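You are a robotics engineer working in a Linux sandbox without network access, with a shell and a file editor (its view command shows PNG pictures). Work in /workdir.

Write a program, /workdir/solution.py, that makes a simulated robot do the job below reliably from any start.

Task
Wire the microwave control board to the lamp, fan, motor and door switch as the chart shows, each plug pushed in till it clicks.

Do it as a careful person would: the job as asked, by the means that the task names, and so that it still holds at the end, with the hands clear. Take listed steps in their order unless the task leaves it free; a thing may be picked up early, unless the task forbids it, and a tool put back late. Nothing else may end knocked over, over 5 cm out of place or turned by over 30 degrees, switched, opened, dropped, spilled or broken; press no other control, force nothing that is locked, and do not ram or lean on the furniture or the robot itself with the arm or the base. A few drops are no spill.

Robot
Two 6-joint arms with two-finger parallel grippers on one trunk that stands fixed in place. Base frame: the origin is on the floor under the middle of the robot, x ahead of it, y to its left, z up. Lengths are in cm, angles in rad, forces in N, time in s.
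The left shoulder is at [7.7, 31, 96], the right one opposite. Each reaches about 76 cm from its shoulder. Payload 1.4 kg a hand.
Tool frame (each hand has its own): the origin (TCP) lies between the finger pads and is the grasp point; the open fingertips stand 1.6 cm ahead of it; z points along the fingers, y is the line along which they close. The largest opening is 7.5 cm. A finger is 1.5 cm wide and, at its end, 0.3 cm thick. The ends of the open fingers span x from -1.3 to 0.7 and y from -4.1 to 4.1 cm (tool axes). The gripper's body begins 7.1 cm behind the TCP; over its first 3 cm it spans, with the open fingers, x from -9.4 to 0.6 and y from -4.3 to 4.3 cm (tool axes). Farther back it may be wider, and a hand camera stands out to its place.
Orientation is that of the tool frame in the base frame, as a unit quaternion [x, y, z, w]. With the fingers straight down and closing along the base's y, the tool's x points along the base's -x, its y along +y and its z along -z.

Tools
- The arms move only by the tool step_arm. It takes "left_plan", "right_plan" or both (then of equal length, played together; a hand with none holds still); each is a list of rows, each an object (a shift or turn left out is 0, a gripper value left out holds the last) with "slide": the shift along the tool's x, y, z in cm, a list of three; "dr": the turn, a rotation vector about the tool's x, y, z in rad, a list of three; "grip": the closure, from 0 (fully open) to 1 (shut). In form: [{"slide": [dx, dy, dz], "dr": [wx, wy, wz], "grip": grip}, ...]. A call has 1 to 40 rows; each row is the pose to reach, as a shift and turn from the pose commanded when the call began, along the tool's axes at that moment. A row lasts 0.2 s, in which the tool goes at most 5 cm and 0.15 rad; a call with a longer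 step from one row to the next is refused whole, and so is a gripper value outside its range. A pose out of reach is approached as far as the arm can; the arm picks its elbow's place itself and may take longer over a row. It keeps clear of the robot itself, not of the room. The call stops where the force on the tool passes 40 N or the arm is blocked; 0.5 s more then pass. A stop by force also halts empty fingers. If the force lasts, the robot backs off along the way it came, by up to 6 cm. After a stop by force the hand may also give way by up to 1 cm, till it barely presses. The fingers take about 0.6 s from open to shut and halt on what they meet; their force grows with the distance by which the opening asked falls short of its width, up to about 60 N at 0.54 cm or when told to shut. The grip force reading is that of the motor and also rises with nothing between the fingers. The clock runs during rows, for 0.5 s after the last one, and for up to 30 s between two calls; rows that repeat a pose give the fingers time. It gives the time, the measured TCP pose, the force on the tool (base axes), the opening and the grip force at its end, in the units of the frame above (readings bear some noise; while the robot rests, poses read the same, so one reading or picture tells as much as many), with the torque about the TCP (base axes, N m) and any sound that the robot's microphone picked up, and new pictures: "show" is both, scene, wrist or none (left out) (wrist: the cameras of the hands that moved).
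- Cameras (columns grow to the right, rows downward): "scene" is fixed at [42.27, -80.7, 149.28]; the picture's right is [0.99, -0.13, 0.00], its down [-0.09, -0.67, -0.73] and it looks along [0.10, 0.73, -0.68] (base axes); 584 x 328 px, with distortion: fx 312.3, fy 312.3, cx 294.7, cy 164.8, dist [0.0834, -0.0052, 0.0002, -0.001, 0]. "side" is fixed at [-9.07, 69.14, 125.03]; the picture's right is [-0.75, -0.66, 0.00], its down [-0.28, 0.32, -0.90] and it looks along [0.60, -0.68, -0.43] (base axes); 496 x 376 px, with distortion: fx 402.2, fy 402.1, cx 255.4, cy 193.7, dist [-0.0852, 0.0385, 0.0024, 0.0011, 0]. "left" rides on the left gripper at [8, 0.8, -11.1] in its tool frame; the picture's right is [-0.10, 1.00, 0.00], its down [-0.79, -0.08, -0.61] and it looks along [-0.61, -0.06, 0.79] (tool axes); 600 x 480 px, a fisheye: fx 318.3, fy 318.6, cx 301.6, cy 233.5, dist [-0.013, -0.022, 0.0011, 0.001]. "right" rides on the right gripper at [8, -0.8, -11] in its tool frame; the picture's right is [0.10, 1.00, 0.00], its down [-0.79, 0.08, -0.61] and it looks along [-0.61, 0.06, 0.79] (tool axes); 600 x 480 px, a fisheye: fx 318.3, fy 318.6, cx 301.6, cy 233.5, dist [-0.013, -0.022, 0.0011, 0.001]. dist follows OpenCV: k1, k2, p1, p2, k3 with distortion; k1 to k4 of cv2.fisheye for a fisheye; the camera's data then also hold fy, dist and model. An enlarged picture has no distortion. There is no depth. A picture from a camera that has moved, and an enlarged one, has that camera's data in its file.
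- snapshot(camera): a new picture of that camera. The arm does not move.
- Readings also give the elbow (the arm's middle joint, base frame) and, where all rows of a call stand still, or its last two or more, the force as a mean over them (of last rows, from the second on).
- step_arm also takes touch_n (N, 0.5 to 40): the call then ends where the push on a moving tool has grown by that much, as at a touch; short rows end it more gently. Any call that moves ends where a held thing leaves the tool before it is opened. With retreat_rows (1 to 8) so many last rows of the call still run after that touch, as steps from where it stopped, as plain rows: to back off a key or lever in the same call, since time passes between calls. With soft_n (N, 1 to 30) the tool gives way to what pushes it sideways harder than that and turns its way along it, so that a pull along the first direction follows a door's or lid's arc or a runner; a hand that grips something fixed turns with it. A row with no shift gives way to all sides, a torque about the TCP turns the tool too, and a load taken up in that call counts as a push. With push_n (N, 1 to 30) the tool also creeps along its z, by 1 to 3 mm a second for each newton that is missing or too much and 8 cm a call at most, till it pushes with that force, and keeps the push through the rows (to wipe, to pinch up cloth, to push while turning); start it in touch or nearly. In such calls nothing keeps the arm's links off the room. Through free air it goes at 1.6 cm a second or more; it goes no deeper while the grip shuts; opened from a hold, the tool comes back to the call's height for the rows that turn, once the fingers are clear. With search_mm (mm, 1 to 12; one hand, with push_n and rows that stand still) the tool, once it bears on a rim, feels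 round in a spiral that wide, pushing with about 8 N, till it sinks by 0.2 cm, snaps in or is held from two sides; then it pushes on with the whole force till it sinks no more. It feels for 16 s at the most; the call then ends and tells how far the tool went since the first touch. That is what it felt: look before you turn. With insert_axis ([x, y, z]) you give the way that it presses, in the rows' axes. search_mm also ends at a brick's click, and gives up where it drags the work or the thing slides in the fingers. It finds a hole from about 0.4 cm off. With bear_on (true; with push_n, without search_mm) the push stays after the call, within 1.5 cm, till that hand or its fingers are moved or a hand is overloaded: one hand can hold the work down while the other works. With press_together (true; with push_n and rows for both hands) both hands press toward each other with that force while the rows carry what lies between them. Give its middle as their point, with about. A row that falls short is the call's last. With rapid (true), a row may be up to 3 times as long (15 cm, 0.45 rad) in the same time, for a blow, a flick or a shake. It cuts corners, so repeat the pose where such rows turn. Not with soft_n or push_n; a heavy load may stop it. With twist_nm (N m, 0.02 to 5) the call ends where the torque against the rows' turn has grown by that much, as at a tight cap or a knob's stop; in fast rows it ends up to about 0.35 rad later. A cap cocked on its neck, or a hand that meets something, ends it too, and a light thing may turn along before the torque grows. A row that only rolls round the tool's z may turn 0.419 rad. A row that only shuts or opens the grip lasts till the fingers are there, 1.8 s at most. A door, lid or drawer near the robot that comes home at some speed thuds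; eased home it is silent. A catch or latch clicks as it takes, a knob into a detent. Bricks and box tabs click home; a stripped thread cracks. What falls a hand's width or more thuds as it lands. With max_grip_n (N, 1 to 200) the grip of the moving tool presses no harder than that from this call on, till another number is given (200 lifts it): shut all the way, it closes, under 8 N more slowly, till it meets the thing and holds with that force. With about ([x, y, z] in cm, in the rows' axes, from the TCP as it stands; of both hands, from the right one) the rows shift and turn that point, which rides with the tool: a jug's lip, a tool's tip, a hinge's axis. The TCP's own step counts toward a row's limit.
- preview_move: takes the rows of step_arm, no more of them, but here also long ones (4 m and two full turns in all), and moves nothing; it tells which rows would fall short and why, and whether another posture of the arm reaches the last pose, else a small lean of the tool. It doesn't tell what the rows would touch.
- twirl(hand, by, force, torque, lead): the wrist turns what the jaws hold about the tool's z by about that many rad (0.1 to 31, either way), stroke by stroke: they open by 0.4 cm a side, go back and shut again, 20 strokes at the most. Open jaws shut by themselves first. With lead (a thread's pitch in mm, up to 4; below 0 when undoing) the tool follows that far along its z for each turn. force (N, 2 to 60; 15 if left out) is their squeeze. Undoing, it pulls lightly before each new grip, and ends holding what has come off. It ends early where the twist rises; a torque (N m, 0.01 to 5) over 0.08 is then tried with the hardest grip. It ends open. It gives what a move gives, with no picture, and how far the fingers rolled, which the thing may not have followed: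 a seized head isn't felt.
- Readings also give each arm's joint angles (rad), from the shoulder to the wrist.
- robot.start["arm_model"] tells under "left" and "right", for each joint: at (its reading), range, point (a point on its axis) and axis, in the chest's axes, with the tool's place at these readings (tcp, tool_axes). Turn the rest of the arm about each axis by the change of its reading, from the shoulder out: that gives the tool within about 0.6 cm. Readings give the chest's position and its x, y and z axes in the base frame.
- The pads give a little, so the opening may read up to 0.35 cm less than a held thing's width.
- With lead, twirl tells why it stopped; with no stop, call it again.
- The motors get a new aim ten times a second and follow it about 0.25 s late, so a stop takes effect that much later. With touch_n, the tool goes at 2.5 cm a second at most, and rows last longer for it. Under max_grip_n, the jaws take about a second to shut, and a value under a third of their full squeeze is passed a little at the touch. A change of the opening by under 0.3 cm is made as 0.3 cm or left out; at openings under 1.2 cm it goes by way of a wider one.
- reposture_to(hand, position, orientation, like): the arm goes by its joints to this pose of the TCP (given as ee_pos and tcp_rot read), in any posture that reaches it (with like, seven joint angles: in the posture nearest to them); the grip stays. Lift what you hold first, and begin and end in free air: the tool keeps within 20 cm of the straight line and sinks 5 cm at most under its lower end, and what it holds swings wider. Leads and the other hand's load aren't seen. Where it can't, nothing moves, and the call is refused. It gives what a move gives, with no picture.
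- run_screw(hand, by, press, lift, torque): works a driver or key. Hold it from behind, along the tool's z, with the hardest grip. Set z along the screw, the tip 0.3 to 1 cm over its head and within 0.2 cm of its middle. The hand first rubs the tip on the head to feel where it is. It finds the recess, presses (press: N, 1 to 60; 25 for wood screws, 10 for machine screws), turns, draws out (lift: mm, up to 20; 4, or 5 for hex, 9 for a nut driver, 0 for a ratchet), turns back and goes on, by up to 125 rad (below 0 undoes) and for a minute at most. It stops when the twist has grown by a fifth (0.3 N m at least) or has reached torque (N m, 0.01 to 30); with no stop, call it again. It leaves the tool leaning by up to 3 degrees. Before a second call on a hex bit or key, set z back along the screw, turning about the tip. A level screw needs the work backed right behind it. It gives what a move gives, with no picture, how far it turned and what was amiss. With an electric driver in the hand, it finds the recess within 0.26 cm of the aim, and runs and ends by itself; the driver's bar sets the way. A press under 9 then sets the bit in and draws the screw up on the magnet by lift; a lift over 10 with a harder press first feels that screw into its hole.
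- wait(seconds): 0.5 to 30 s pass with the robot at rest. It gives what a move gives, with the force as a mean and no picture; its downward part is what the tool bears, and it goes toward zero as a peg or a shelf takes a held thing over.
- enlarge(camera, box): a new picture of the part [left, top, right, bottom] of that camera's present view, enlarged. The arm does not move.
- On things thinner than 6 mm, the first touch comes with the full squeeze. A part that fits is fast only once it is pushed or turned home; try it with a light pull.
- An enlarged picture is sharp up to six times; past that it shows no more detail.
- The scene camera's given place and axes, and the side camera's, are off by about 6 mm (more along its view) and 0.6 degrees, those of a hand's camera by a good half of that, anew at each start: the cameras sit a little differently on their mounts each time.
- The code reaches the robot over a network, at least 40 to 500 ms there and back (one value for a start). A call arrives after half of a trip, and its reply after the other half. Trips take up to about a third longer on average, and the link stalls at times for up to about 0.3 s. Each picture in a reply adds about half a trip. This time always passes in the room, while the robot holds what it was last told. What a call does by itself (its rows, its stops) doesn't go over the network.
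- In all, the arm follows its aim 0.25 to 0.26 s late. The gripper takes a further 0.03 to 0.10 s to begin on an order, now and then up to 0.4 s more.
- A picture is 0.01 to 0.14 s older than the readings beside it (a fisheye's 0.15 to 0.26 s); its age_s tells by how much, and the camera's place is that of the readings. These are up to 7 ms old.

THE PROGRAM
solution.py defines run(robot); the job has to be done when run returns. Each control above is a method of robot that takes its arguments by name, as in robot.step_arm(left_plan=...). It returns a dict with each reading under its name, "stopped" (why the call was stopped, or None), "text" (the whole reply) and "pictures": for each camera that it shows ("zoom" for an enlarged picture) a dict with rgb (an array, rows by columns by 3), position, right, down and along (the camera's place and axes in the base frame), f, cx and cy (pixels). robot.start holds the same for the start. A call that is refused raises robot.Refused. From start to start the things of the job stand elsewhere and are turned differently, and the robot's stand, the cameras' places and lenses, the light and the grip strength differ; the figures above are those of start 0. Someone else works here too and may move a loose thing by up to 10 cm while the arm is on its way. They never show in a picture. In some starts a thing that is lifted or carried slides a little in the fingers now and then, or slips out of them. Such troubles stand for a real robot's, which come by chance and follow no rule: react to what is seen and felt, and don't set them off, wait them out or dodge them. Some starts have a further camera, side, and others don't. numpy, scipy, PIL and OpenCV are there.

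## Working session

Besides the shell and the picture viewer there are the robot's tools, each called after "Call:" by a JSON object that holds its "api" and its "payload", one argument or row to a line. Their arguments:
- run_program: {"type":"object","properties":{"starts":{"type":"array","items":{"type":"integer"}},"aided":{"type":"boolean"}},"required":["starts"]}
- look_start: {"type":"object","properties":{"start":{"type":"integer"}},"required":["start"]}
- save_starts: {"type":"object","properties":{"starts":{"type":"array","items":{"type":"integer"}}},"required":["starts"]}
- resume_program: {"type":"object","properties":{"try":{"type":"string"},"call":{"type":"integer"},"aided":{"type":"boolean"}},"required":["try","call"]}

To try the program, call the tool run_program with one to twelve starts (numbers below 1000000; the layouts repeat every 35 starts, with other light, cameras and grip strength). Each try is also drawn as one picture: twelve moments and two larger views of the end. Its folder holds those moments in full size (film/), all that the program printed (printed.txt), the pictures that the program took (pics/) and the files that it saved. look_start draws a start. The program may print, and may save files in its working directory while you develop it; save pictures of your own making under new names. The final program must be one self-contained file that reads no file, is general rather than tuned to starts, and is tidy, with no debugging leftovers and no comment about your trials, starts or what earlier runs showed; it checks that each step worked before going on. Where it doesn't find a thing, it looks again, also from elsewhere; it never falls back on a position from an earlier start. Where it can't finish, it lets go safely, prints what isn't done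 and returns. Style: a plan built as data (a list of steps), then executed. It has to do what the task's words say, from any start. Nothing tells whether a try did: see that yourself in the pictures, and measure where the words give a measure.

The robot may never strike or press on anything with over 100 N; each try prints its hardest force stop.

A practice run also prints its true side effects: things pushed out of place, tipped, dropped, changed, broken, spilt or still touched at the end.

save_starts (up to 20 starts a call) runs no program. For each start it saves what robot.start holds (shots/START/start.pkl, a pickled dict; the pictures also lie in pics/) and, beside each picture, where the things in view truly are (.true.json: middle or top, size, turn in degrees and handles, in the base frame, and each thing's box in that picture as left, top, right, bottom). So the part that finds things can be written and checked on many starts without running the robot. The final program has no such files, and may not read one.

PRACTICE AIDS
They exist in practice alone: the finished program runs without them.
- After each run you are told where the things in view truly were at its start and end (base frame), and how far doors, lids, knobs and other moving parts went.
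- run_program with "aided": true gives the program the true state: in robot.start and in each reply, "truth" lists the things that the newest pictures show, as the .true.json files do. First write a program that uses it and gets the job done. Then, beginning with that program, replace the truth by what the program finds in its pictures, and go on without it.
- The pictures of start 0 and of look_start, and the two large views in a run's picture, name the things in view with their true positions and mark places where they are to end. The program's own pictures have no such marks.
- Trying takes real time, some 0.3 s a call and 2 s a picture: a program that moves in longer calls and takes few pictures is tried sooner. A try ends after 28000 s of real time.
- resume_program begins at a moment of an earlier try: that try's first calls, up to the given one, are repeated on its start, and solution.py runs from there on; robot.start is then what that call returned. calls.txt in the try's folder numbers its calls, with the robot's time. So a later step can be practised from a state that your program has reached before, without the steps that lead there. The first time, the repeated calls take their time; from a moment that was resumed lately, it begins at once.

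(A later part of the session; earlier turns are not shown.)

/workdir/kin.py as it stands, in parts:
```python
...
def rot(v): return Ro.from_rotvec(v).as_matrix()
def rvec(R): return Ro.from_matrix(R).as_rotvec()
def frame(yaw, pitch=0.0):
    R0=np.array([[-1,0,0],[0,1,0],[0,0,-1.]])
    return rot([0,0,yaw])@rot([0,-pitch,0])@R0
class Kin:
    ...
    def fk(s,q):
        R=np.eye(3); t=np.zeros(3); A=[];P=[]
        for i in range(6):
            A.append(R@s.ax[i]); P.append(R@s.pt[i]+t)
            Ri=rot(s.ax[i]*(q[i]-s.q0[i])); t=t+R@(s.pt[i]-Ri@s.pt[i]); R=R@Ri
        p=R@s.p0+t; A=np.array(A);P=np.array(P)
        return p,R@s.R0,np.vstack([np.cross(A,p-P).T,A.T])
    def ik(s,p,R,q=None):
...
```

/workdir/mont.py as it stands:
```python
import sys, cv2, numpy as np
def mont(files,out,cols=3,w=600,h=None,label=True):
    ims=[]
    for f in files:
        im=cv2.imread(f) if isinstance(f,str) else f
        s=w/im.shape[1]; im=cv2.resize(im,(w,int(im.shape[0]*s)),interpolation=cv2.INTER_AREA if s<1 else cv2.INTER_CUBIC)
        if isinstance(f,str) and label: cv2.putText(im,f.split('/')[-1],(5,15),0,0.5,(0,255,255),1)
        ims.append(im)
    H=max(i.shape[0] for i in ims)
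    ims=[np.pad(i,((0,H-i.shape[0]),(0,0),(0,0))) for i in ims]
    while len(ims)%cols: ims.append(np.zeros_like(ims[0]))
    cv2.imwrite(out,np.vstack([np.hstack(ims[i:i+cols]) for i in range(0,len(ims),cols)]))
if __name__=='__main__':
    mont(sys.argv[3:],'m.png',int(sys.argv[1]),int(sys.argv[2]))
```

View /workdir/m.png

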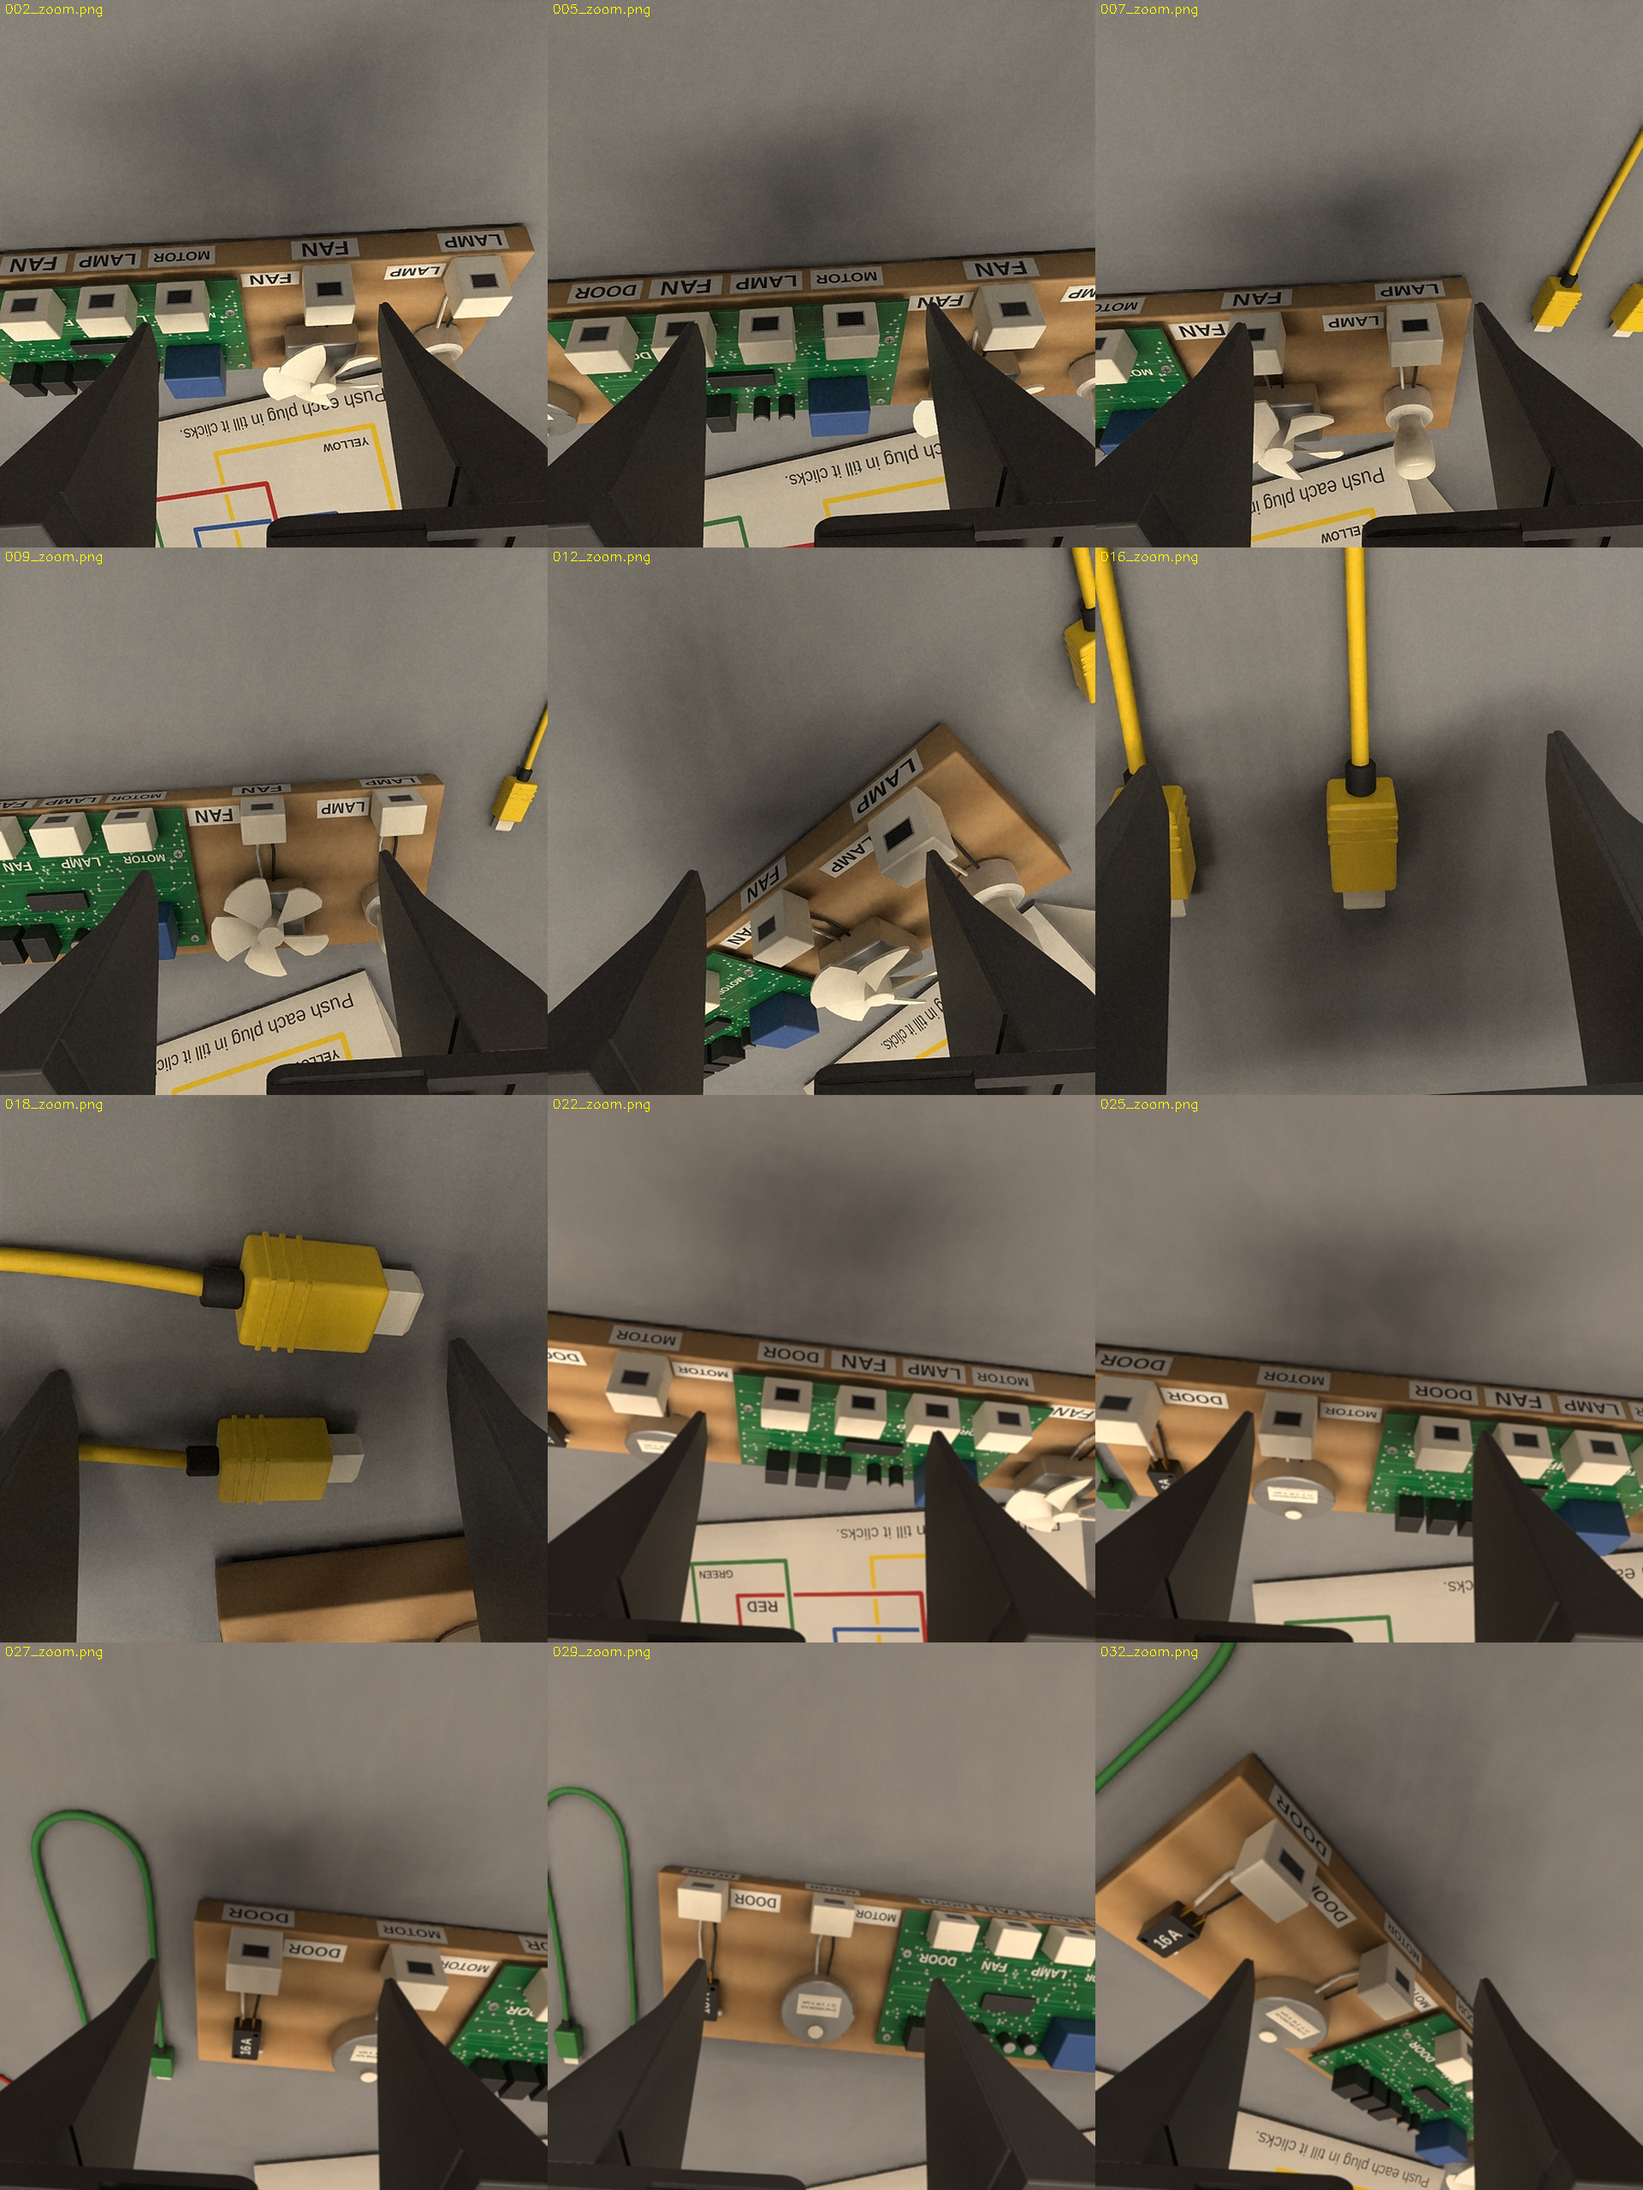

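```bash
cd /workdir; cat > dev.py <<'EOF'
import json, cv2, numpy as np, glob
def load(f):
    d=json.load(open(f[:-4]+'.json')); d={k:(np.array(v) if isinstance(v,list) else v) for k,v in d.items()}
    d['rgb']=cv2.imread(f)[:,:,::-1].copy(); return d
def grid(f,box,scale=3,step=20):
    im=cv2.imread(f)[box[1]:box[3],box[0]:box[2]]
    im=cv2.resize(im,None,fx=scale,fy=scale,interpolation=cv2.INTER_CUBIC)
    for x in range((box[0]//step+1)*step,box[2],step):
        X=int((x-box[0]+.5)*scale); cv2.line(im,(X,0),(X,8),(0,255,255),1); cv2.putText(im,str(x),(X-12,20),0,0.35,(0,255,255),1)
    for y in range((box[1]//step+1)*step,box[3],step):
        Y=int((y-box[1]+.5)*scale); cv2.line(im,(0,Y),(8,Y),(0,255,255),1); cv2.putText(im,str(y),(10,Y+4),0,0.35,(0,255,255),1)
    return im
EOF
python3 -c "
from dev import *
P='runs/004_start0/pics/'
print(load(P+'002_zoom.png')['rgb'].shape, open(P+'002_zoom.json').read())
a=grid(P+'002_zoom.png',(0,230,600,450),3); b=grid(P+'009_zoom.png',(0,230,600,470),3)
cv2.imwrite('m.png',np.vstack([a,b]))
"
```

```text
(600, 600, 3) {"position": [29.86, 10.93, 90.73], "right": [0.2322, 0.9719, 0.0401], "down": [0.441, -0.1419, 0.8862], "along": [0.867, -0.1881, -0.4615], "f": 512.8, "cx": 303.8, "cy": 414.2, "age_s": 0.208}
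```

View /workdir/m.png

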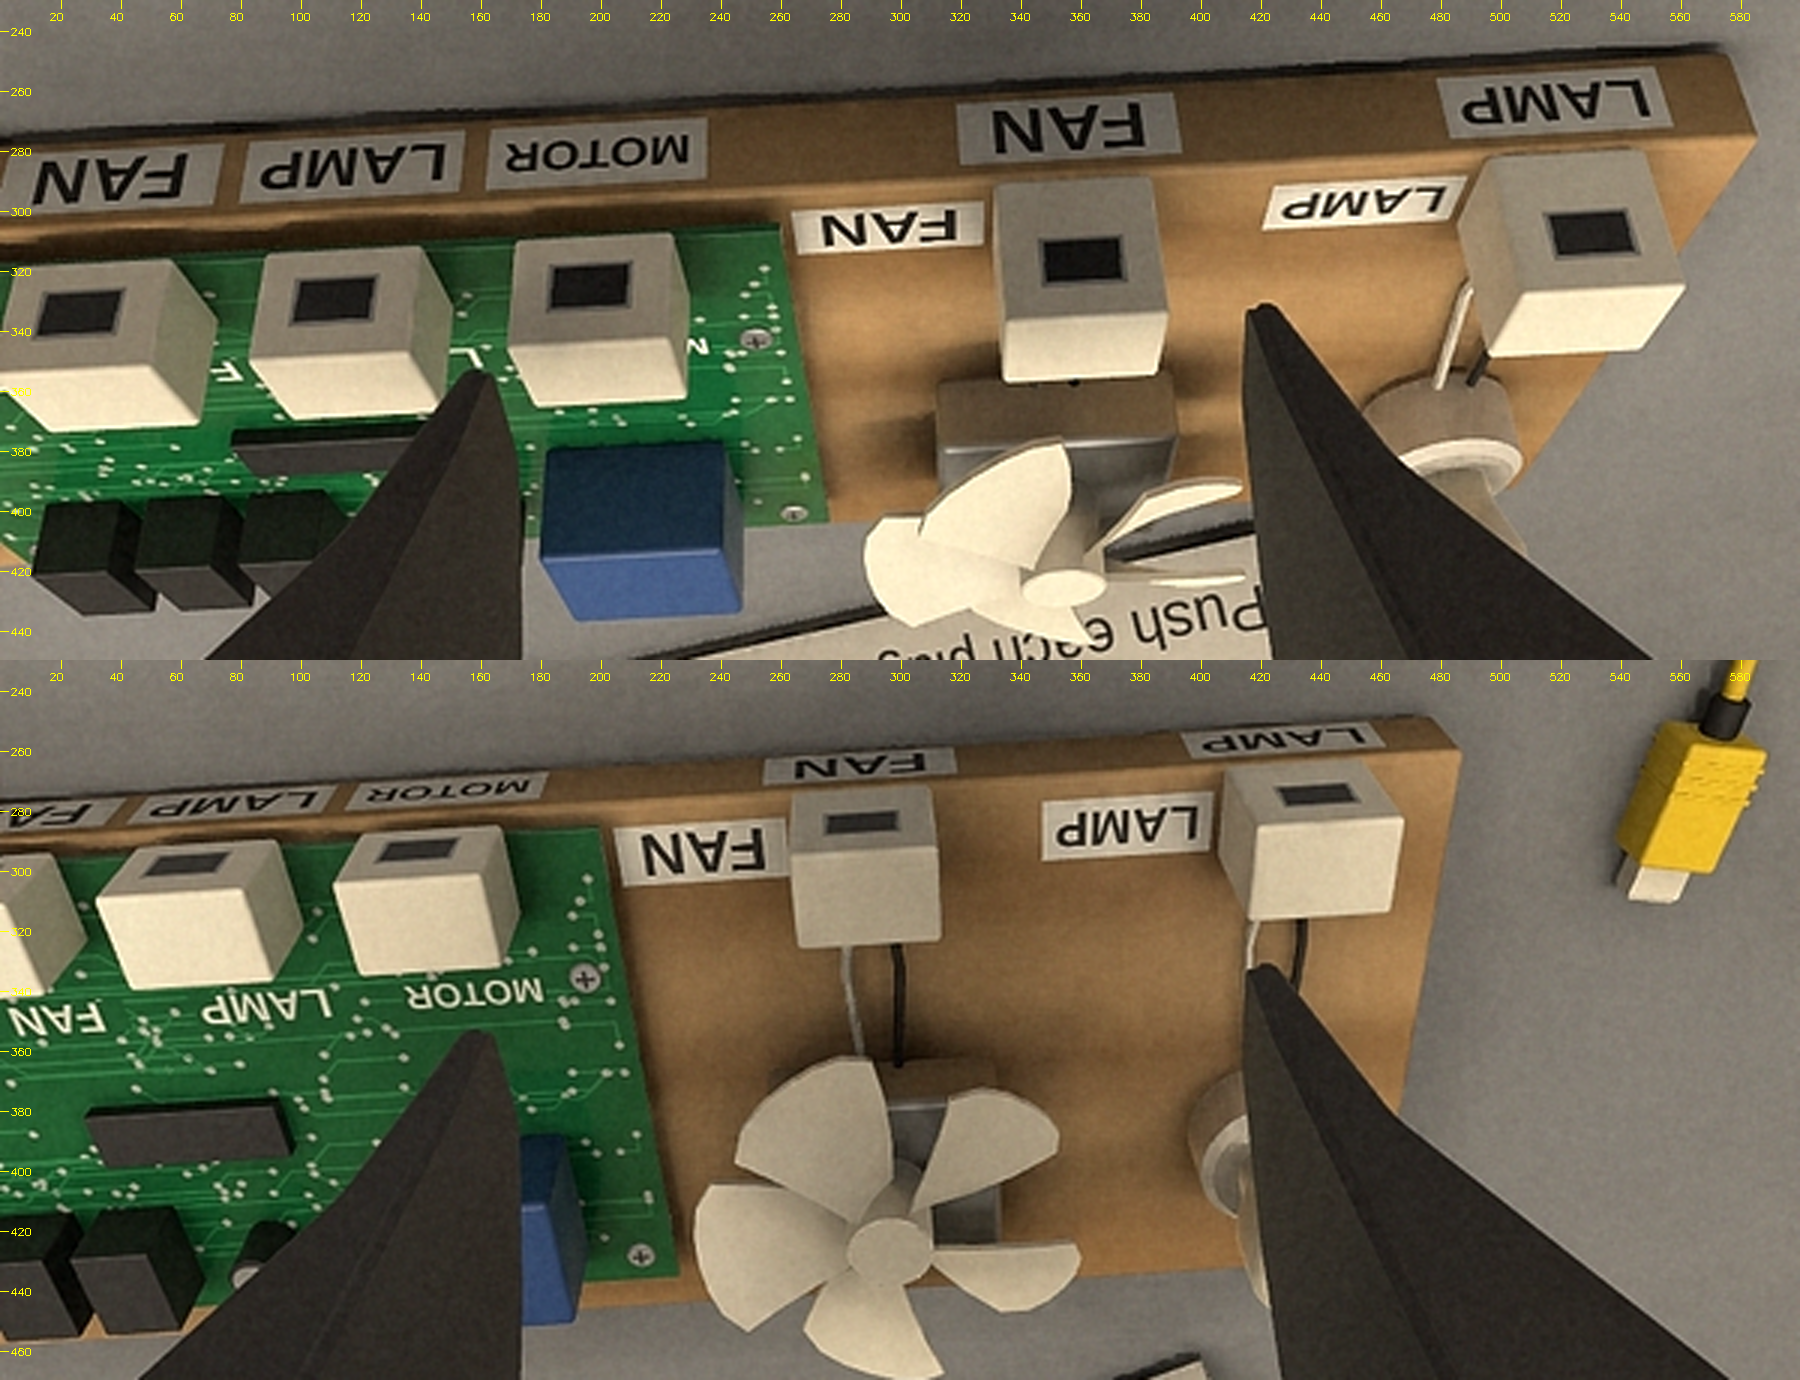

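```bash
cd /workdir; cat > ba0.py <<'EOF'
from dev import *; from kin import *
from scipy.optimize import least_squares
P='runs/004_start0/pics/'
names=dict(zt=2.0,z0=0.2,xf=-5.0,w=2.2,d=1.8,zs=4.3,zp=2.6,zh=3.4,hw=1.2,hh=.8,y0=21,y1=14,y2=6,y3=2,y4=-2,y5=-6,y6=-14,y7=-21,px0=-5,px1=5,py=9,rx0=2,rx1=4,ry0=4,ry1=7,rz=4.5)
def pt(n,g):
    k=n.split()
    sg=lambda c:1 if c=='+' else -1
    if k[0]=='B': return [5.75*(1 if k[1]=='b' else -1),23.5*sg(k[2]),g['zt'] if k[3]=='t' else g['z0']]
    if k[0]=='P': return [g['px1'] if k[1]=='b' else g['px0'],g['py']*sg(k[2]),g['zp']]
    if k[0]=='R': return [g['rx1'] if k[1]=='b' else g['rx0'],g['ry1'] if k[2]=='+' else g['ry0'],g['rz'] if k[3]=='t' else g['zp']]
    i=int(k[0][1]); y=g['y%d'%i]
    if k[0][0]=='S': return [g['xf']+(g['d'] if k[1]=='b' else 0),y+sg(k[2])*g['w']/2,g['zs'] if k[3]=='t' else (g['zp'] if 2<=i<=5 else g['zt'])]
    if k[0][0]=='H': return [g['xf'],y+sg(k[1])*g['hw']/2,g['zh']+g['hh']/2*(1 if k[2]=='t' else -1)]
A={'B f + t':(1757,135),'B f + b':(1727,53),'S0 f + b':(1645,150),'S0 f - b':(1488,158),'S0 f + t':(1685,285),'S0 f - t':(1522,292),'S0 b + t':(1641,350),'S0 b - t':(1490,357),'H0 + b':(1627,208),'H0 - b':(1543,213),'H0 + t':(1642,254),'H0 - t':(1556,258),
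'S1 f + b':(1153,177),'S1 f - b':(993,184),'S1 f + t':(1169,309),'S1 f - t':(1001,315),'S1 b + t':(1158,375),'S1 b - t':(1003,382),'H1 + b':(1122,235),'H1 - b':(1038,238),'H1 + t':(1127,282),'H1 - t':(1042,286),
'S2 f + b':(673,233),'S2 f - b':(514,241),'S2 f + t':(672,337),'S2 f - t':(508,344),'S2 b + t':(688,399),'S2 b - t':(535,407),'H2 + b':(633,260),'H2 - b':(549,263),'H2 + t':(631,307),'H2 - t':(545,311),
'H3 + b':(380,274),'H3 - b':(294,278),'H3 + t':(373,321),'H3 - t':(288,326),'H4 + b':(126,287),'H4 - b':(41,292),'H4 + t':(117,334),'H4 - t':(31,338),'P f +':(779,225),'P b +':(830,521),
'R f + t':(721,547),'R f - t':(541,552),'R b + t':(741,611),'R b - t':(575,620),'R f + b':(722,441),'R f - b':(547,448)}
B={'B f + t':(1461,750),'B f + b':(1430,716),'S0 f + t':(1403,817),'S0 f - t':(1257,825),'S0 b + t':(1391,910),'S0 b - t':(1250,920),'S1 f + b':(931,786),'S1 f - b':(792,792),'S1 b + t':(941,939),'S1 b - t':(798,947),
'S2 f + b':(501,826),'S2 f - b':(361,834),'S2 f + t':(480,870),'S2 f - t':(333,877),'S2 b + t':(502,966),'S2 b - t':(359,974),'S3 f + t':(244,887),'S3 f - t':(96,895),'S3 b + t':(273,981),'S3 b - t':(130,990),'P f +':(599,828),'P b +':(680,1276),'R b + t':(575,1324)}
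C={'B f - t':(666,1893),'B b - t':(668,2053),'P f -':(910,1929),'P b -':(883,2069),'S7 f - t':(684,1910),'S7 f + t':(728,1913),'S7 b - t':(685,1938),'S7 b + t':(728,1942),'S6 b - t':(819,1954),'S6 b + t':(861,1958),'S5 b - t':(935,1968),'S5 b + t':(977,1972),'S4 b - t':(998,1974),'S4 b + t':(1040,1977)}
obs=[(load(P+'002_zoom.png'),{k:(x/3-.5,230+y/3-.5) for k,(x,y) in A.items()}),(load(P+'009_zoom.png'),{k:(x/3-.5,230+(y-660)/3-.5) for k,(x,y) in B.items()}),(load(P+'029_zoom.png'),{k:((x-553)*600/553-.5,(y-1659)*600/553-.5) for k,(x,y) in C.items()})]
Rr=rot([0,0,np.radians(-8)]); tr=np.array([51.8,-3.4,74])
K=list(names)
def res(v):
    g=dict(zip(K,v)); r=[]
    for j,(pic,o) in enumerate(obs):
        d=v[len(K)+6*j:][:6]
        R=rot(d[:3])@Rr.T@np.array([pic['right'],pic['down'],pic['along']]).T; t=Rr.T@(pic['position']-tr)+d[3:]
        X=(np.array([pt(n,g) for n in o])-t)@R
        r+=list((X[:,:2]/X[:,2:]*pic['f']+[pic['cx'],pic['cy']]-np.array(list(o.values()))).ravel())
    r+=[100*(g['z0']-0.2)]+[20*(g['y%d'%i]+g['y%d'%(7-i)]) for i in range(4)]
    return np.array(r)
s=least_squares(res,np.r_[list(names.values()),np.zeros(18)],loss='soft_l1')
print({k:round(x,2) for k,x in zip(K,s.x)}); print(np.round(s.x[len(K):].reshape(-1,6)*[57,57,57,1,1,1],2)); print(np.std(s.fun),np.abs(s.fun).max())
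EOF
python3 ba0.py | sed 's/np.float64//g'
```

```text
{'zt': (1.89), 'z0': (0.2), 'xf': (-5.61), 'w': (2.41), 'd': (1.69), 'zs': (4.38), 'zp': (2.48), 'zh': (3.4), 'hw': (1.27), 'hh': (0.85), 'y0': (20.64), 'y1': (13.06), 'y2': (5.73), 'y3': (1.9), 'y4': (-1.91), 'y5': (-5.75), 'y6': (-12.92), 'y7': (-20.62), 'px0': (-5.53), 'px1': (4.44), 'py': (8.58), 'rx0': (0.71), 'rx1': (3.69), 'ry0': (3.52), 'ry1': (6.82), 'rz': (4.7)}
[[ 0.24 -1.91  3.97 -0.73 -0.79  0.39]
 [ 2.1  -1.96  3.05  0.03 -0.68  0.44]
 [ 0.97  1.15  1.57  1.04 -0.15  1.12]]
0.9060253520344073 7.168843173585856
```

```bash
cd /workdir; python3 -c "
from kin import *
import pickle
s=pickle.load(open('shots/0/start.pkl','rb')); K=Kin(s,'right')
log=pickle.load(open('runs/004_start0/log.pkl','rb'))[-61:]
T=[];D=[]
for o in log:
    q=np.array(o['right_joint angles'])[[0,1,3,4,5,6]]; p,R,J=K.fk(q)
    J=J.copy(); J[:3]/=100
    T.append(J.T@np.r_[o['right_contact_force'],o['right_torque']]); D.append(q-o['qc'])
T=np.array(T);D=np.array(D)
for i in range(6): print(i,np.polyfit(D[:,i],T[:,i],1).round(2),np.corrcoef(D[:,i],T[:,i])[0,1].round(2),T[:,i].min().round(2),T[:,i].max().round(2))
"

```

```text
0 [3.513e+01 2.000e-02] 0.62 -0.9 0.58
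1 [1.75 0.08] 0.06 -1.12 1.08
2 [63.17 -2.6 ] 0.92 -1.47 1.75
3 [-34.5   -1.73] -0.7 -0.97 1.11
4 [-8.64  0.09] -0.41 -0.28 0.34
5 [7.43 0.03] 0.65 -0.2 0.18
```

```bash
cd /workdir; cat > armx.py <<'EOF'
class Arm:
    def __init__(s,robot,h):
        s.r=robot; s.h=h
        s.K=Kin(robot.start,h)
        s.take(robot.start)
        s.qc=s.K.q0.copy()
        s.d=np.array([7,21,15,13,12,10])/1000.
        s.bias=np.zeros(6)
    def take(s,o):
        s.o=o
        s.p=np.array(o[s.h+'_ee_pos']); s.R=Ro.from_quat(o[s.h+'_tcp_rot']).as_matrix()
        s.q=np.array(o[s.h+'_joint angles'])[[0,1,3,4,5,6]]
    def send(s,qs,grip=None,**kw):
        p0,R0,_=s.K.fk(s.qc); rows=[]
        for q in qs:
            p,R,_=s.K.fk(q)
            rows.append(dict(slide=(R0.T@(p-p0)).tolist(),dr=rvec(R0.T@R).tolist()))
            if grip is not None: rows[-1]['grip']=grip
        o=s.r.step_arm(**{s.h+'_plan':rows},**kw)
        s.qc=qs[-1].copy(); s.take(o); o['qc']=s.qc
        return o
    def go(s,p,R,speed=3.0,hold=0,comp=True,**kw):
        p=np.array(p,float)
        pm,Rm,_=s.K.fk(s.q); off=pm-s.p
        n=int(max(1,np.ceil(np.linalg.norm(p-s.p)/speed),np.ceil(np.linalg.norm(rvec(R@s.R.T))/0.1)))
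        qs=[];q=s.q; lag=s.qc-s.q
        for i in range(1,n+1):
            t=i/n
            qn,e=s.K.ik(s.p+off+(p-s.p)*t,rot(rvec(R@Rm.T)*t)@Rm,q)
            assert e<0.05,('unreachable',p)
            lag=np.where(np.abs(qn-q)>0.0015,s.bias+s.d*np.sign(qn-q),lag) if comp else 0*lag
            q=qn; qs.append(q+lag)
        q0=s.q
        o=s.send(qs+[qs[-1]]*hold,**kw)
        o['cmd']=(p,R)
        print(s.h[0],'cmd',np.round(p,2),'err',np.round(s.p-p,2),'moved',np.round(1000*(s.q-q0)).astype(int),'lag',np.round(1000*(s.qc-s.q)).astype(int),o['stopped'],o[s.h+'_contact_force'],o['time_s'])
        return o
EOF
cat > exp.py <<'EOF'
import pickle
def run(robot):
    L=Arm(robot,'left'); Rr=Arm(robot,'right')
    log=[]
    def zoom(h,box):
        o=robot.enlarge(camera=h,box=box); log.append(o)
    log.append(L.go([36,6,81],frame(0,0.0),show='wrist'))
    zoom('left',[190,130,410,290])
    log.append(Rr.go([36,-14,84],frame(1.5,0.6),show='wrist'))
    zoom('right',[190,160,410,380])
    log.append(L.go([36,6,81],frame(0,0.0),show='wrist',grip=0.8,hold=4))
    zoom('left',[250,140,350,240])
    zoom('right',[250,180,350,280])
    log.append(L.go([36,6,81],frame(1.2,0.0),grip=0.8))
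    zoom('right',[190,160,410,380])
    Rr.go([30,-30,92],frame(0,0.3))
    R=frame(-0.14,0.4); p=np.array([41,10,80.])
    log.append(L.go(p,R,show='wrist',grip=0))
    rng=np.random.default_rng(0)
    for k in range(8):
        t=p+rng.normal(size=3)*[0.5,0.5,0.5]
        for j in range(3):
            log.append(L.go(t,R,show='wrist' if j==2 else 'none'))
    log.append(L.go([38,15,78],R,grip=1.0,hold=3))
    for z in (77,76.5,76,75.5,75,74.5): log.append(L.go([38,15,z],R,show='wrist'))
    qc=L.qc.copy(); p,R,_=L.K.fk(qc)
    for dz in (0.5,1,1.5,2,3,4,5):
        q,_=L.K.ik(p-[0,0,dz],R,qc); o=L.send([q]*3,show='wrist'); log.append(o)
        print(dz,L.p,np.round(1000*(L.qc-L.q)),o['left_mean force'] if 'left_mean force' in o else None,o['left_torque'],o['stopped'])
        if o['stopped']: break
    L.go([38,15,85],R)
    pickle.dump(log,open('log.pkl','wb'))
EOF
cat kin.py armx.py exp.py > solution.py
```

```text
(no output)
```

Call:
{"api": "run_program", "payload": {
  "starts": [0],
  "aided": true
}}

```text
start 0: the program crashed; ended at 62 s after 48 calls; force stops 1, the hardest at 44 N; side effects: none; picture: runs/005_start0/film.png
truly, at the start (base frame, cm): yellow harness lead middle [43.0, 30.6, 74.2]; yellow harness plug middle [53.7, 29.7, 74.6], turned -108.0 degrees; yellow harness plug middle [52.2, 25.2, 74.6], turned -108.0 degrees; blue harness lead middle [48.6, 43.8, 74.2]; blue harness plug middle [59.3, 43.0, 74.6], turned -108.0 degrees; blue harness plug middle [57.8, 38.4, 74.6], turned -108.0 degrees; red harness lead middle [58.8, -46.8, 74.2]; red harness plug middle [67.5, -40.5, 74.6], turned -67.0 degrees; red harness plug middle [69.4, -44.9, 74.6], turned -67.0 degrees; green harness lead middle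 [46.0, -31.3, 74.2]; green harness plug middle [56.8, -30.5, 74.6], turned -99.0 degrees; green harness plug middle [56.0, -35.3, 74.6], turned -99.0 degrees
truly, at the end (base frame, cm): yellow harness lead middle [43.0, 30.6, 74.2]; yellow harness plug middle [53.7, 29.7, 74.6], turned -108.0 degrees; yellow harness plug middle [52.2, 25.2, 74.6], turned -108.0 degrees; blue harness lead middle [48.6, 43.8, 74.2]; blue harness plug middle [59.3, 43.0, 74.6], turned -108.0 degrees; blue harness plug middle [57.8, 38.4, 74.6], turned -108.0 degrees; red harness lead middle [58.8, -46.8, 74.2]; red harness plug middle [67.5, -40.5, 74.6], turned -67.0 degrees; red harness plug middle [69.4, -44.9, 74.6], turned -67.0 degrees; green harness lead middle [46.0, -31.3, 74.2]; green harness plug middle [56.8, -30.5, 74.6], turned -99.0 degrees; green harness plug middle [56.0, -35.3, 74.6], turned -99.0 degrees; test rig middle [51.8, -3.4, 77.6], turned -98.0 degrees; wiring chart middle [79.1, -2.5, 87.3], turned -75.0 degrees
2.0, 3.3, 0.9] 45.4
l cmd [41.68  9.67 80.18] err [-0.16  0.36 -0.28] moved [-5 -2 10 -7 -6 -3] lag [ -4 -23   8 -12 -13 -11] None [3.4, -2.8, -1.6] 46.3
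l cmd [38. 15. 78.] err [-0.26  0.04 -0.11] moved [ -73 -117  300 -194  -29  -75] lag [-10 -22  13 -16 -13 -10] None [2.2, -1.8, -1.9] 48.4
l cmd [38. 15. 77.] err [-0.55  0.17 -0.37] moved [  0  35  13 -36  -2  -2] lag [-10  16   6 -18 -13  -9] None [0.0, -0.1, 1.3] 49.3
l cmd [38.  15.  76.5] err [-0.2  -0.03 -0.11] moved [ -2  11   0 -25  -2   3] lag [ -7  20 -19 -13 -10   9] None [-3.1, 1.5, 1.2] 50.4
l cmd [38. 15. 76.] err [ 0.21 -0.03  0.11] moved [ -4  15  -6 -21   2  -1] lag [ -5  20 -12 -12  12 -12] None [-1.3, 0.5, 1.4] 51.5
l cmd [38.  15.  75.5] err [-0.06 -0.01 -0.04] moved [  7  20   7 -14   5  -2] lag [  2  18  13 -15   7 -10] None [-0.5, 0.3, 5.0] 52.5
l cmd [38. 15. 75.] err [-0.01  0.11  0.41] moved [-5 -2  4 -7 -3  2] lag [ -5  36  18 -32 -13  10] None [-2.7, 0.0, 13.6] 53.7
l cmd [38.  15.  74.5] err [-0.1  -0.07  0.89] moved [5 0 0 0 0 0] lag [  4  52  18 -47 -14  10] None [-3.4, 2.3, 14.2] 54.7
0.5 [37.89 14.92 75.37] [  4.  67.  19. -65. -14.  10.] [-5.03, 3.12, 18.5] [0.04, 0.09, 0.01] None
1 [37.89 14.92 75.34] [  4.  85.  19. -83. -14.  10.] [-7.23, 3.84, 23.64] [0.06, 0.08, -0.01] None
1.5 [37.88 14.91 75.32] [  4. 101.  20. -99. -15.  10.] [-9.11, 4.63, 28.58] [0.02, 0.1, 0.01] None
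2 [37.73 14.97 75.04] [   2.  110.   20. -117.  -15.   10.] [-10.77, 5.26, 31.99] [0.05, 0.08, 0.02] None
3 [38.04 15.02 75.44] [   4.  159.   18. -154.  -22.   14.] [-12.77, 5.07, 38.08] [0.04, -0.01, -0.01] stopped in row 3 (left hand): the force on the tool passed its limit at 44 N (the readings are from after the stop); the commanded pose is now the measured one
Traceback (most recent call last):
  File "solution.py", line 98, in run
    L.go([38,15,85],R)
    ~~~~^^^^^^^^^^^^^^
  File "solution.py", line 64, in go
    o=s.send(qs+[qs[-1]]*hold,**kw)
  File "solution.py", line 49, in send
    o=s.r.step_arm(**{s.h+'_plan':rows},**kw)
Refused: row 1 steps farther than a row can; nothing moved
```

```bash
cd /workdir; head -32 runs/005_start0/printed.txt | cut -c1-130| sed 's/None.*//; s/  */ /g'; cd runs/005_start0/pics; python3 ../../../mont.py 3 560 $(ls *zoom.png) $(ls *left.png | tail -2 | head -1); mv m.png /workdir/
```

```text
l cmd [36. 6. 81.] err [-0.43 -0.13 -0.12] moved [1141 609 -2 -597 -16 1126] lag [ 3 20 -21 13 9 14] 
r cmd [ 36. -14. 84.] err [-0.33 -0.05 -0.23] moved [ 967 164 354 -765 -548 -460] lag [ 4 16 -17 -22 -17 -22] 
l cmd [36. 6. 81.] err [-0.01 0.03 -0.02] moved [ -7 2 -11 4 9 8] lag [ -6 17 -10 7 12 4] 
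l cmd [36. 6. 81.] err [-0.24 0.17 -0.27] moved [ -45 -150 269 -114 3 1121] lag [ 6 -27 11 -12 9 36] 
r cmd [ 30. -30. 92.] err [ 0.12 -0.03 0.18] moved [-337 -475 85 325 541 1070] lag [ -7 -14 -14 18 12 20] 
l cmd [41. 10. 80.] err [-0.48 0.1 -0.39] moved [ -17 -40 121 -443 150 -1341] lag [-10 -25 7 -19 -12 -30] 
l cmd [41.06 9.93 80.32] err [-0.07 0.1 -0.27] moved [ -2 -2 -16 7 -1 -22] lag [ -9 -28 -15 14 -11 -7] 
l cmd [41.06 9.93 80.32] err [-0.03 0.12 -0.16] moved [-2 -4 -2 5 3 5] lag [ -6 -24 -14 10 11 8] 
l cmd [41.06 9.93 80.32] err [-0.08 -0.13 0.11] moved [ 5 -5 0 0 -3 -3] lag [ 4 -20 -14 9 -11 -10] 
l cmd [41.05 9.73 80.18] err [-0.04 0.07 -0.04] moved [ 0 9 -2 -3 3 5] lag [ 5 21 -15 -16 12 9] 
l cmd [41.05 9.73 80.18] err [ 0.03 -0.01 -0.05] moved [ 2 2 -3 -2 0 3] lag [ 3 18 -11 -14 11 5] 
l cmd [41.05 9.73 80.18] err [0.12 0.01 0.05] moved [ 0 -2 0 -2 4 -2] lag [ 4 -21 -10 -12 7 -11] 
l cmd [41.65 10.47 79.65] err [-0.25 0.13 -0.16] moved [-24 12 14 -22 -11 -19] lag [ -7 25 3 -9 -14 -15] 
l cmd [41.65 10.47 79.65] err [-0.07 -0.01 -0.04] moved [ 0 4 -12 8 -5 -5] lag [ -8 20 -14 10 -9 -10] 
l cmd [41.65 10.47 79.65] err [-0.11 0.08 -0.06] moved [ 0 -2 3 -1 2 -3] lag [ -8 -21 14 -16 13 -7] 
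l cmd [40.37 9.69 80.02] err [-0.27 -0.01 -0.16] moved [ 40 -30 37 -2 15 29] lag [ 3 -20 5 18 11 18] 
l cmd [40.37 9.69 80.02] err [-0.15 0.09 -0.01] moved [-5 0 -7 9 0 11] lag [ -7 -19 -16 7 10 6] 
l cmd [40.37 9.69 80.02] err [-0.04 0.04 -0.03] moved [ 0 2 0 -7 0 -2] lag [ -7 21 -17 -12 9 -12] 
l cmd [39.84 9.89 79.38] err [-0.45 0.2 -0.28] moved [ 5 -2 42 -28 0 -4] lag [ 5 21 6 -17 9 -7] 
l cmd [39.84 9.89 79.38] err [ 0.38 -0.11 0.08] moved [ -5 4 -16 -11 2 6] lag [ -4 17 -10 -7 7 9] 
l cmd [39.84 9.89 79.38] err [-0.18 -0.05 -0.08] moved [ 5 -2 7 11 -7 -4] lag [ 4 -22 15 9 -7 -8] 
l cmd [40.63 9.73 79.84] err [ 0.08 -0.06 0.02] moved [ -9 12 -47 29 4 -3] lag [ -7 20 -11 10 10 -11] 
l cmd [40.63 9.73 79.84] err [-0.29 0.12 -0.19] moved [-2 -2 10 -1 -6 -2] lag [ -6 -22 11 -15 -8 -10] 
l cmd [40.63 9.73 79.84] err [ 0.01 -0.02 -0.05] moved [ 0 0 -5 -4 2 -2] lag [ -6 -21 -18 -11 14 -8] 
l cmd [41.21 10.52 79.94] err [ 0.06 0.01 -0.02] moved [-26 0 -5 2 -7 -17] lag [ -6 -22 -15 15 -13 -15] 
l cmd [41.21 10.52 79.94] err [-0.08 0.03 -0.05] moved [ 0 0 0 5 -3 -2] lag [ -5 -24 -14 11 -10 -13] 
l cmd [41.21 10.52 79.94] err [ 0.09 -0.01 0.09] moved [ 0 0 -5 0 5 -2] lag [ -4 -25 -8 -17 10 -11] 
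l cmd [41.68 9.67 80.18] err [0.23 0. 0.14] moved [ 12 18 -41 14 3 7] lag [ 8 24 -16 22 11 13] 
l cmd [41.68 9.67 80.18] err [-0.04 0.07 -0.11] moved [ 2 5 -1 14 6 7] lag [ 7 20 -17 9 4 7] 
l cmd [41.68 9.67 80.18] err [-0.16 0.36 -0.28] moved [-5 -2 10 -7 -6 -3] lag [ -4 -23 8 -12 -13 -11] 
l cmd [38. 15. 78.] err [-0.26 0.04 -0.11] moved [ -73 -117 300 -194 -29 -75] lag [-10 -22 13 -16 -13 -10] 
l cmd [38. 15. 77.] err [-0.55 0.17 -0.37] moved [ 0 35 13 -36 -2 -2] lag [-10 16 6 -18 -13 -9] 
```

View /workdir/m.png

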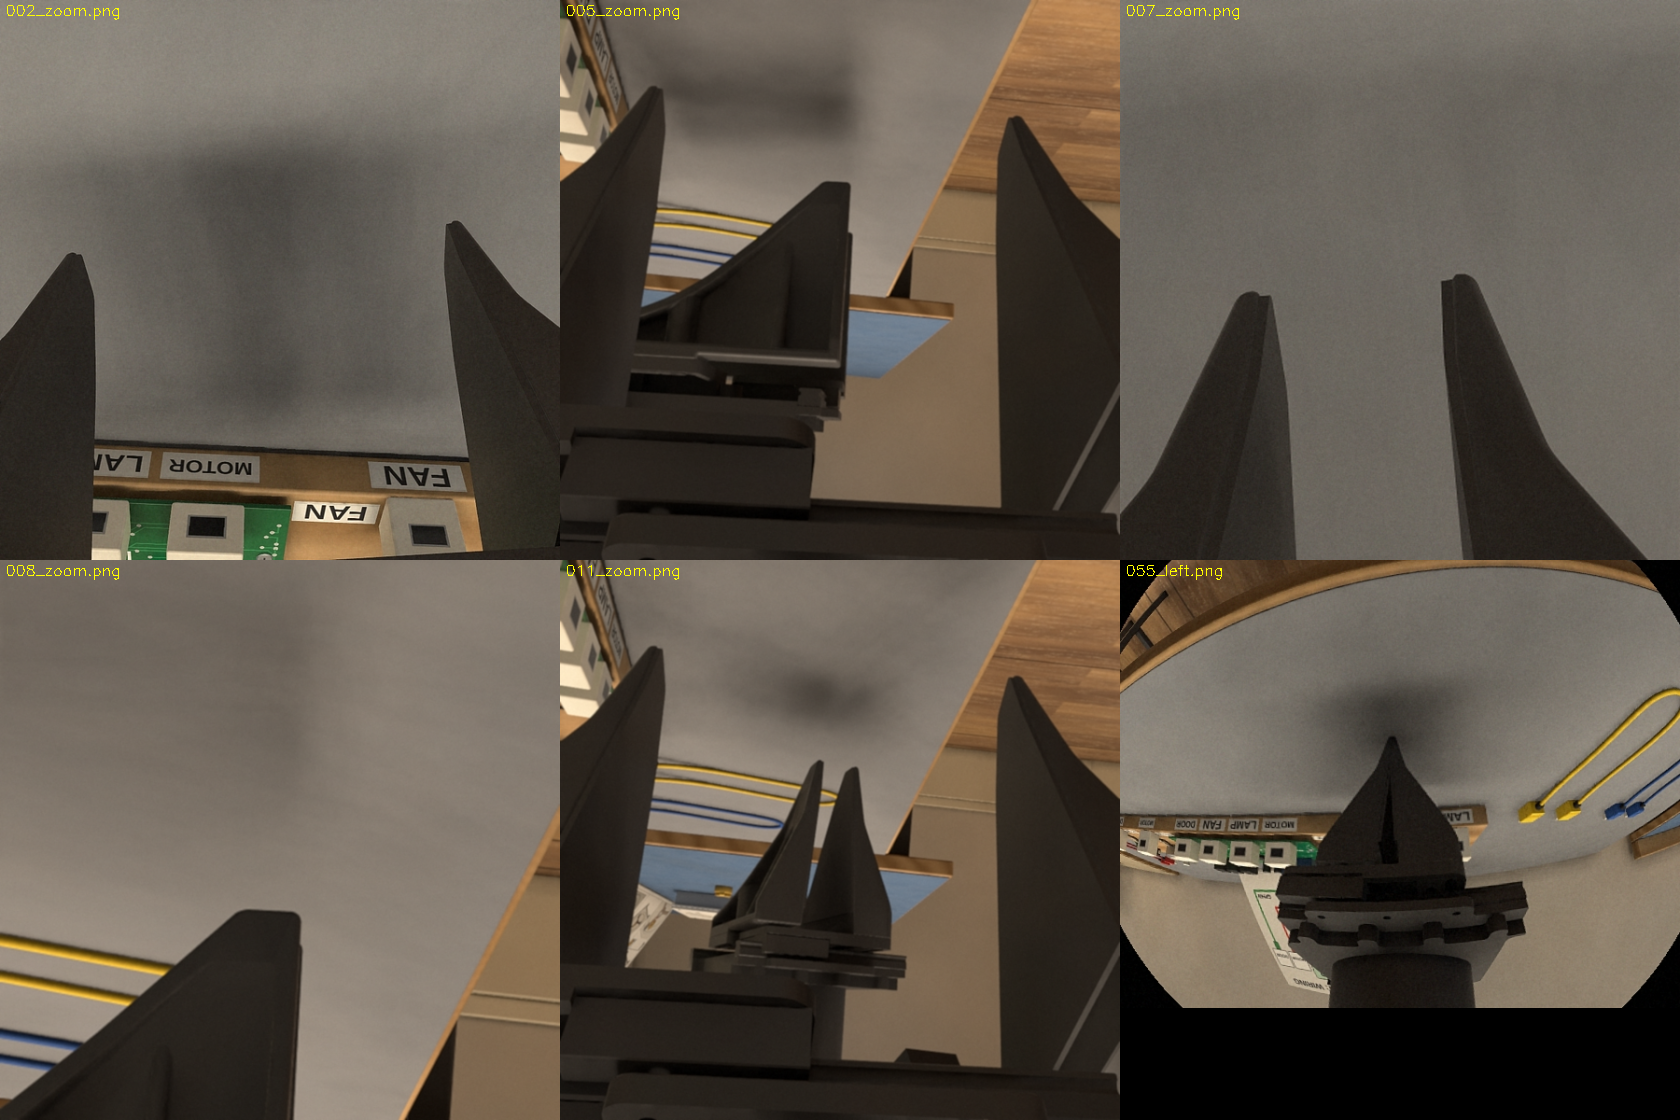

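```bash
cd /workdir; python3 -c "
from kin import *
import pickle
s=pickle.load(open('shots/0/start.pkl','rb')); K=Kin(s,'left')
q,_=K.ik(np.array([37.89,14.92,75.36]),frame(-0.14,0.4)); p,R,J=K.fk(q); J[:3]/=100
print(q.round(2))
for lag,w in [([4,67,19,-65,-14,10],[-5.03,3.12,18.5,.04,.09,.01]),([4,85,19,-83,-14,10],[-7.23,3.84,23.64,.06,.08,-.01]),([4,101,20,-99,-15,10],[-9.11,4.63,28.58,.02,.1,.01]),([2,110,20,-117,-15,10],[-10.77,5.26,31.99,.05,.08,.02])]:
    t=-J.T@w; print(t.round(2),(t/lag*1000).round(1))
K=Kin(s,'left')
log=pickle.load(open('runs/004_start0/log.pkl','rb'))
for o in log[:6:2]:
    q=np.array(o['left_joint angles'])[[0,1,3,4,5,6]]; p,R,J=K.fk(q);J[:3]/=100
    t=-J.T@np.r_[o['left_mean force'],o['left_torque']]; print(t.round(2),(1000*(o['qc']-q)).round(), (t/(o['qc']-q)).round())
"

```

```text
[0.46 0.5  2.22 0.04 1.69 0.3 ]
[ 0.25  4.84  1.13 -0.57 -0.24  0.11] [61.6 72.2 59.2  8.8 17.1 10.7]
[ 0.12  6.08  1.18 -0.86 -0.24  0.15] [31.1 71.5 62.1 10.4 17.1 15.1]
[ 0.11  7.3   1.3  -1.1  -0.22  0.14] [28.2 72.3 65.2 11.1 14.9 13.9]
[ 0.07  8.08  1.24 -1.34 -0.26  0.16] [36.7 73.4 61.8 11.5 17.4 16. ]
[ 0.18 -0.23 -1.07 -0.77 -0.07  0.11] [  4.  12. -12. -13.  13.   9.] [ 47. -19.  87.  59.  -6.  13.]
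[ 0.15 -0.42 -1.34 -1.02 -0.1   0.14] [  2.  20. -16.  11. -15.  10.] [ 76. -21.  82. -92.   7.  14.]
[-0.06  0.13  1.09  0.95  0.01 -0.08] [  1. -21.   2.  13.  -9.  -5.] [-63.  -6. 696.  71.  -1.  17.]
```

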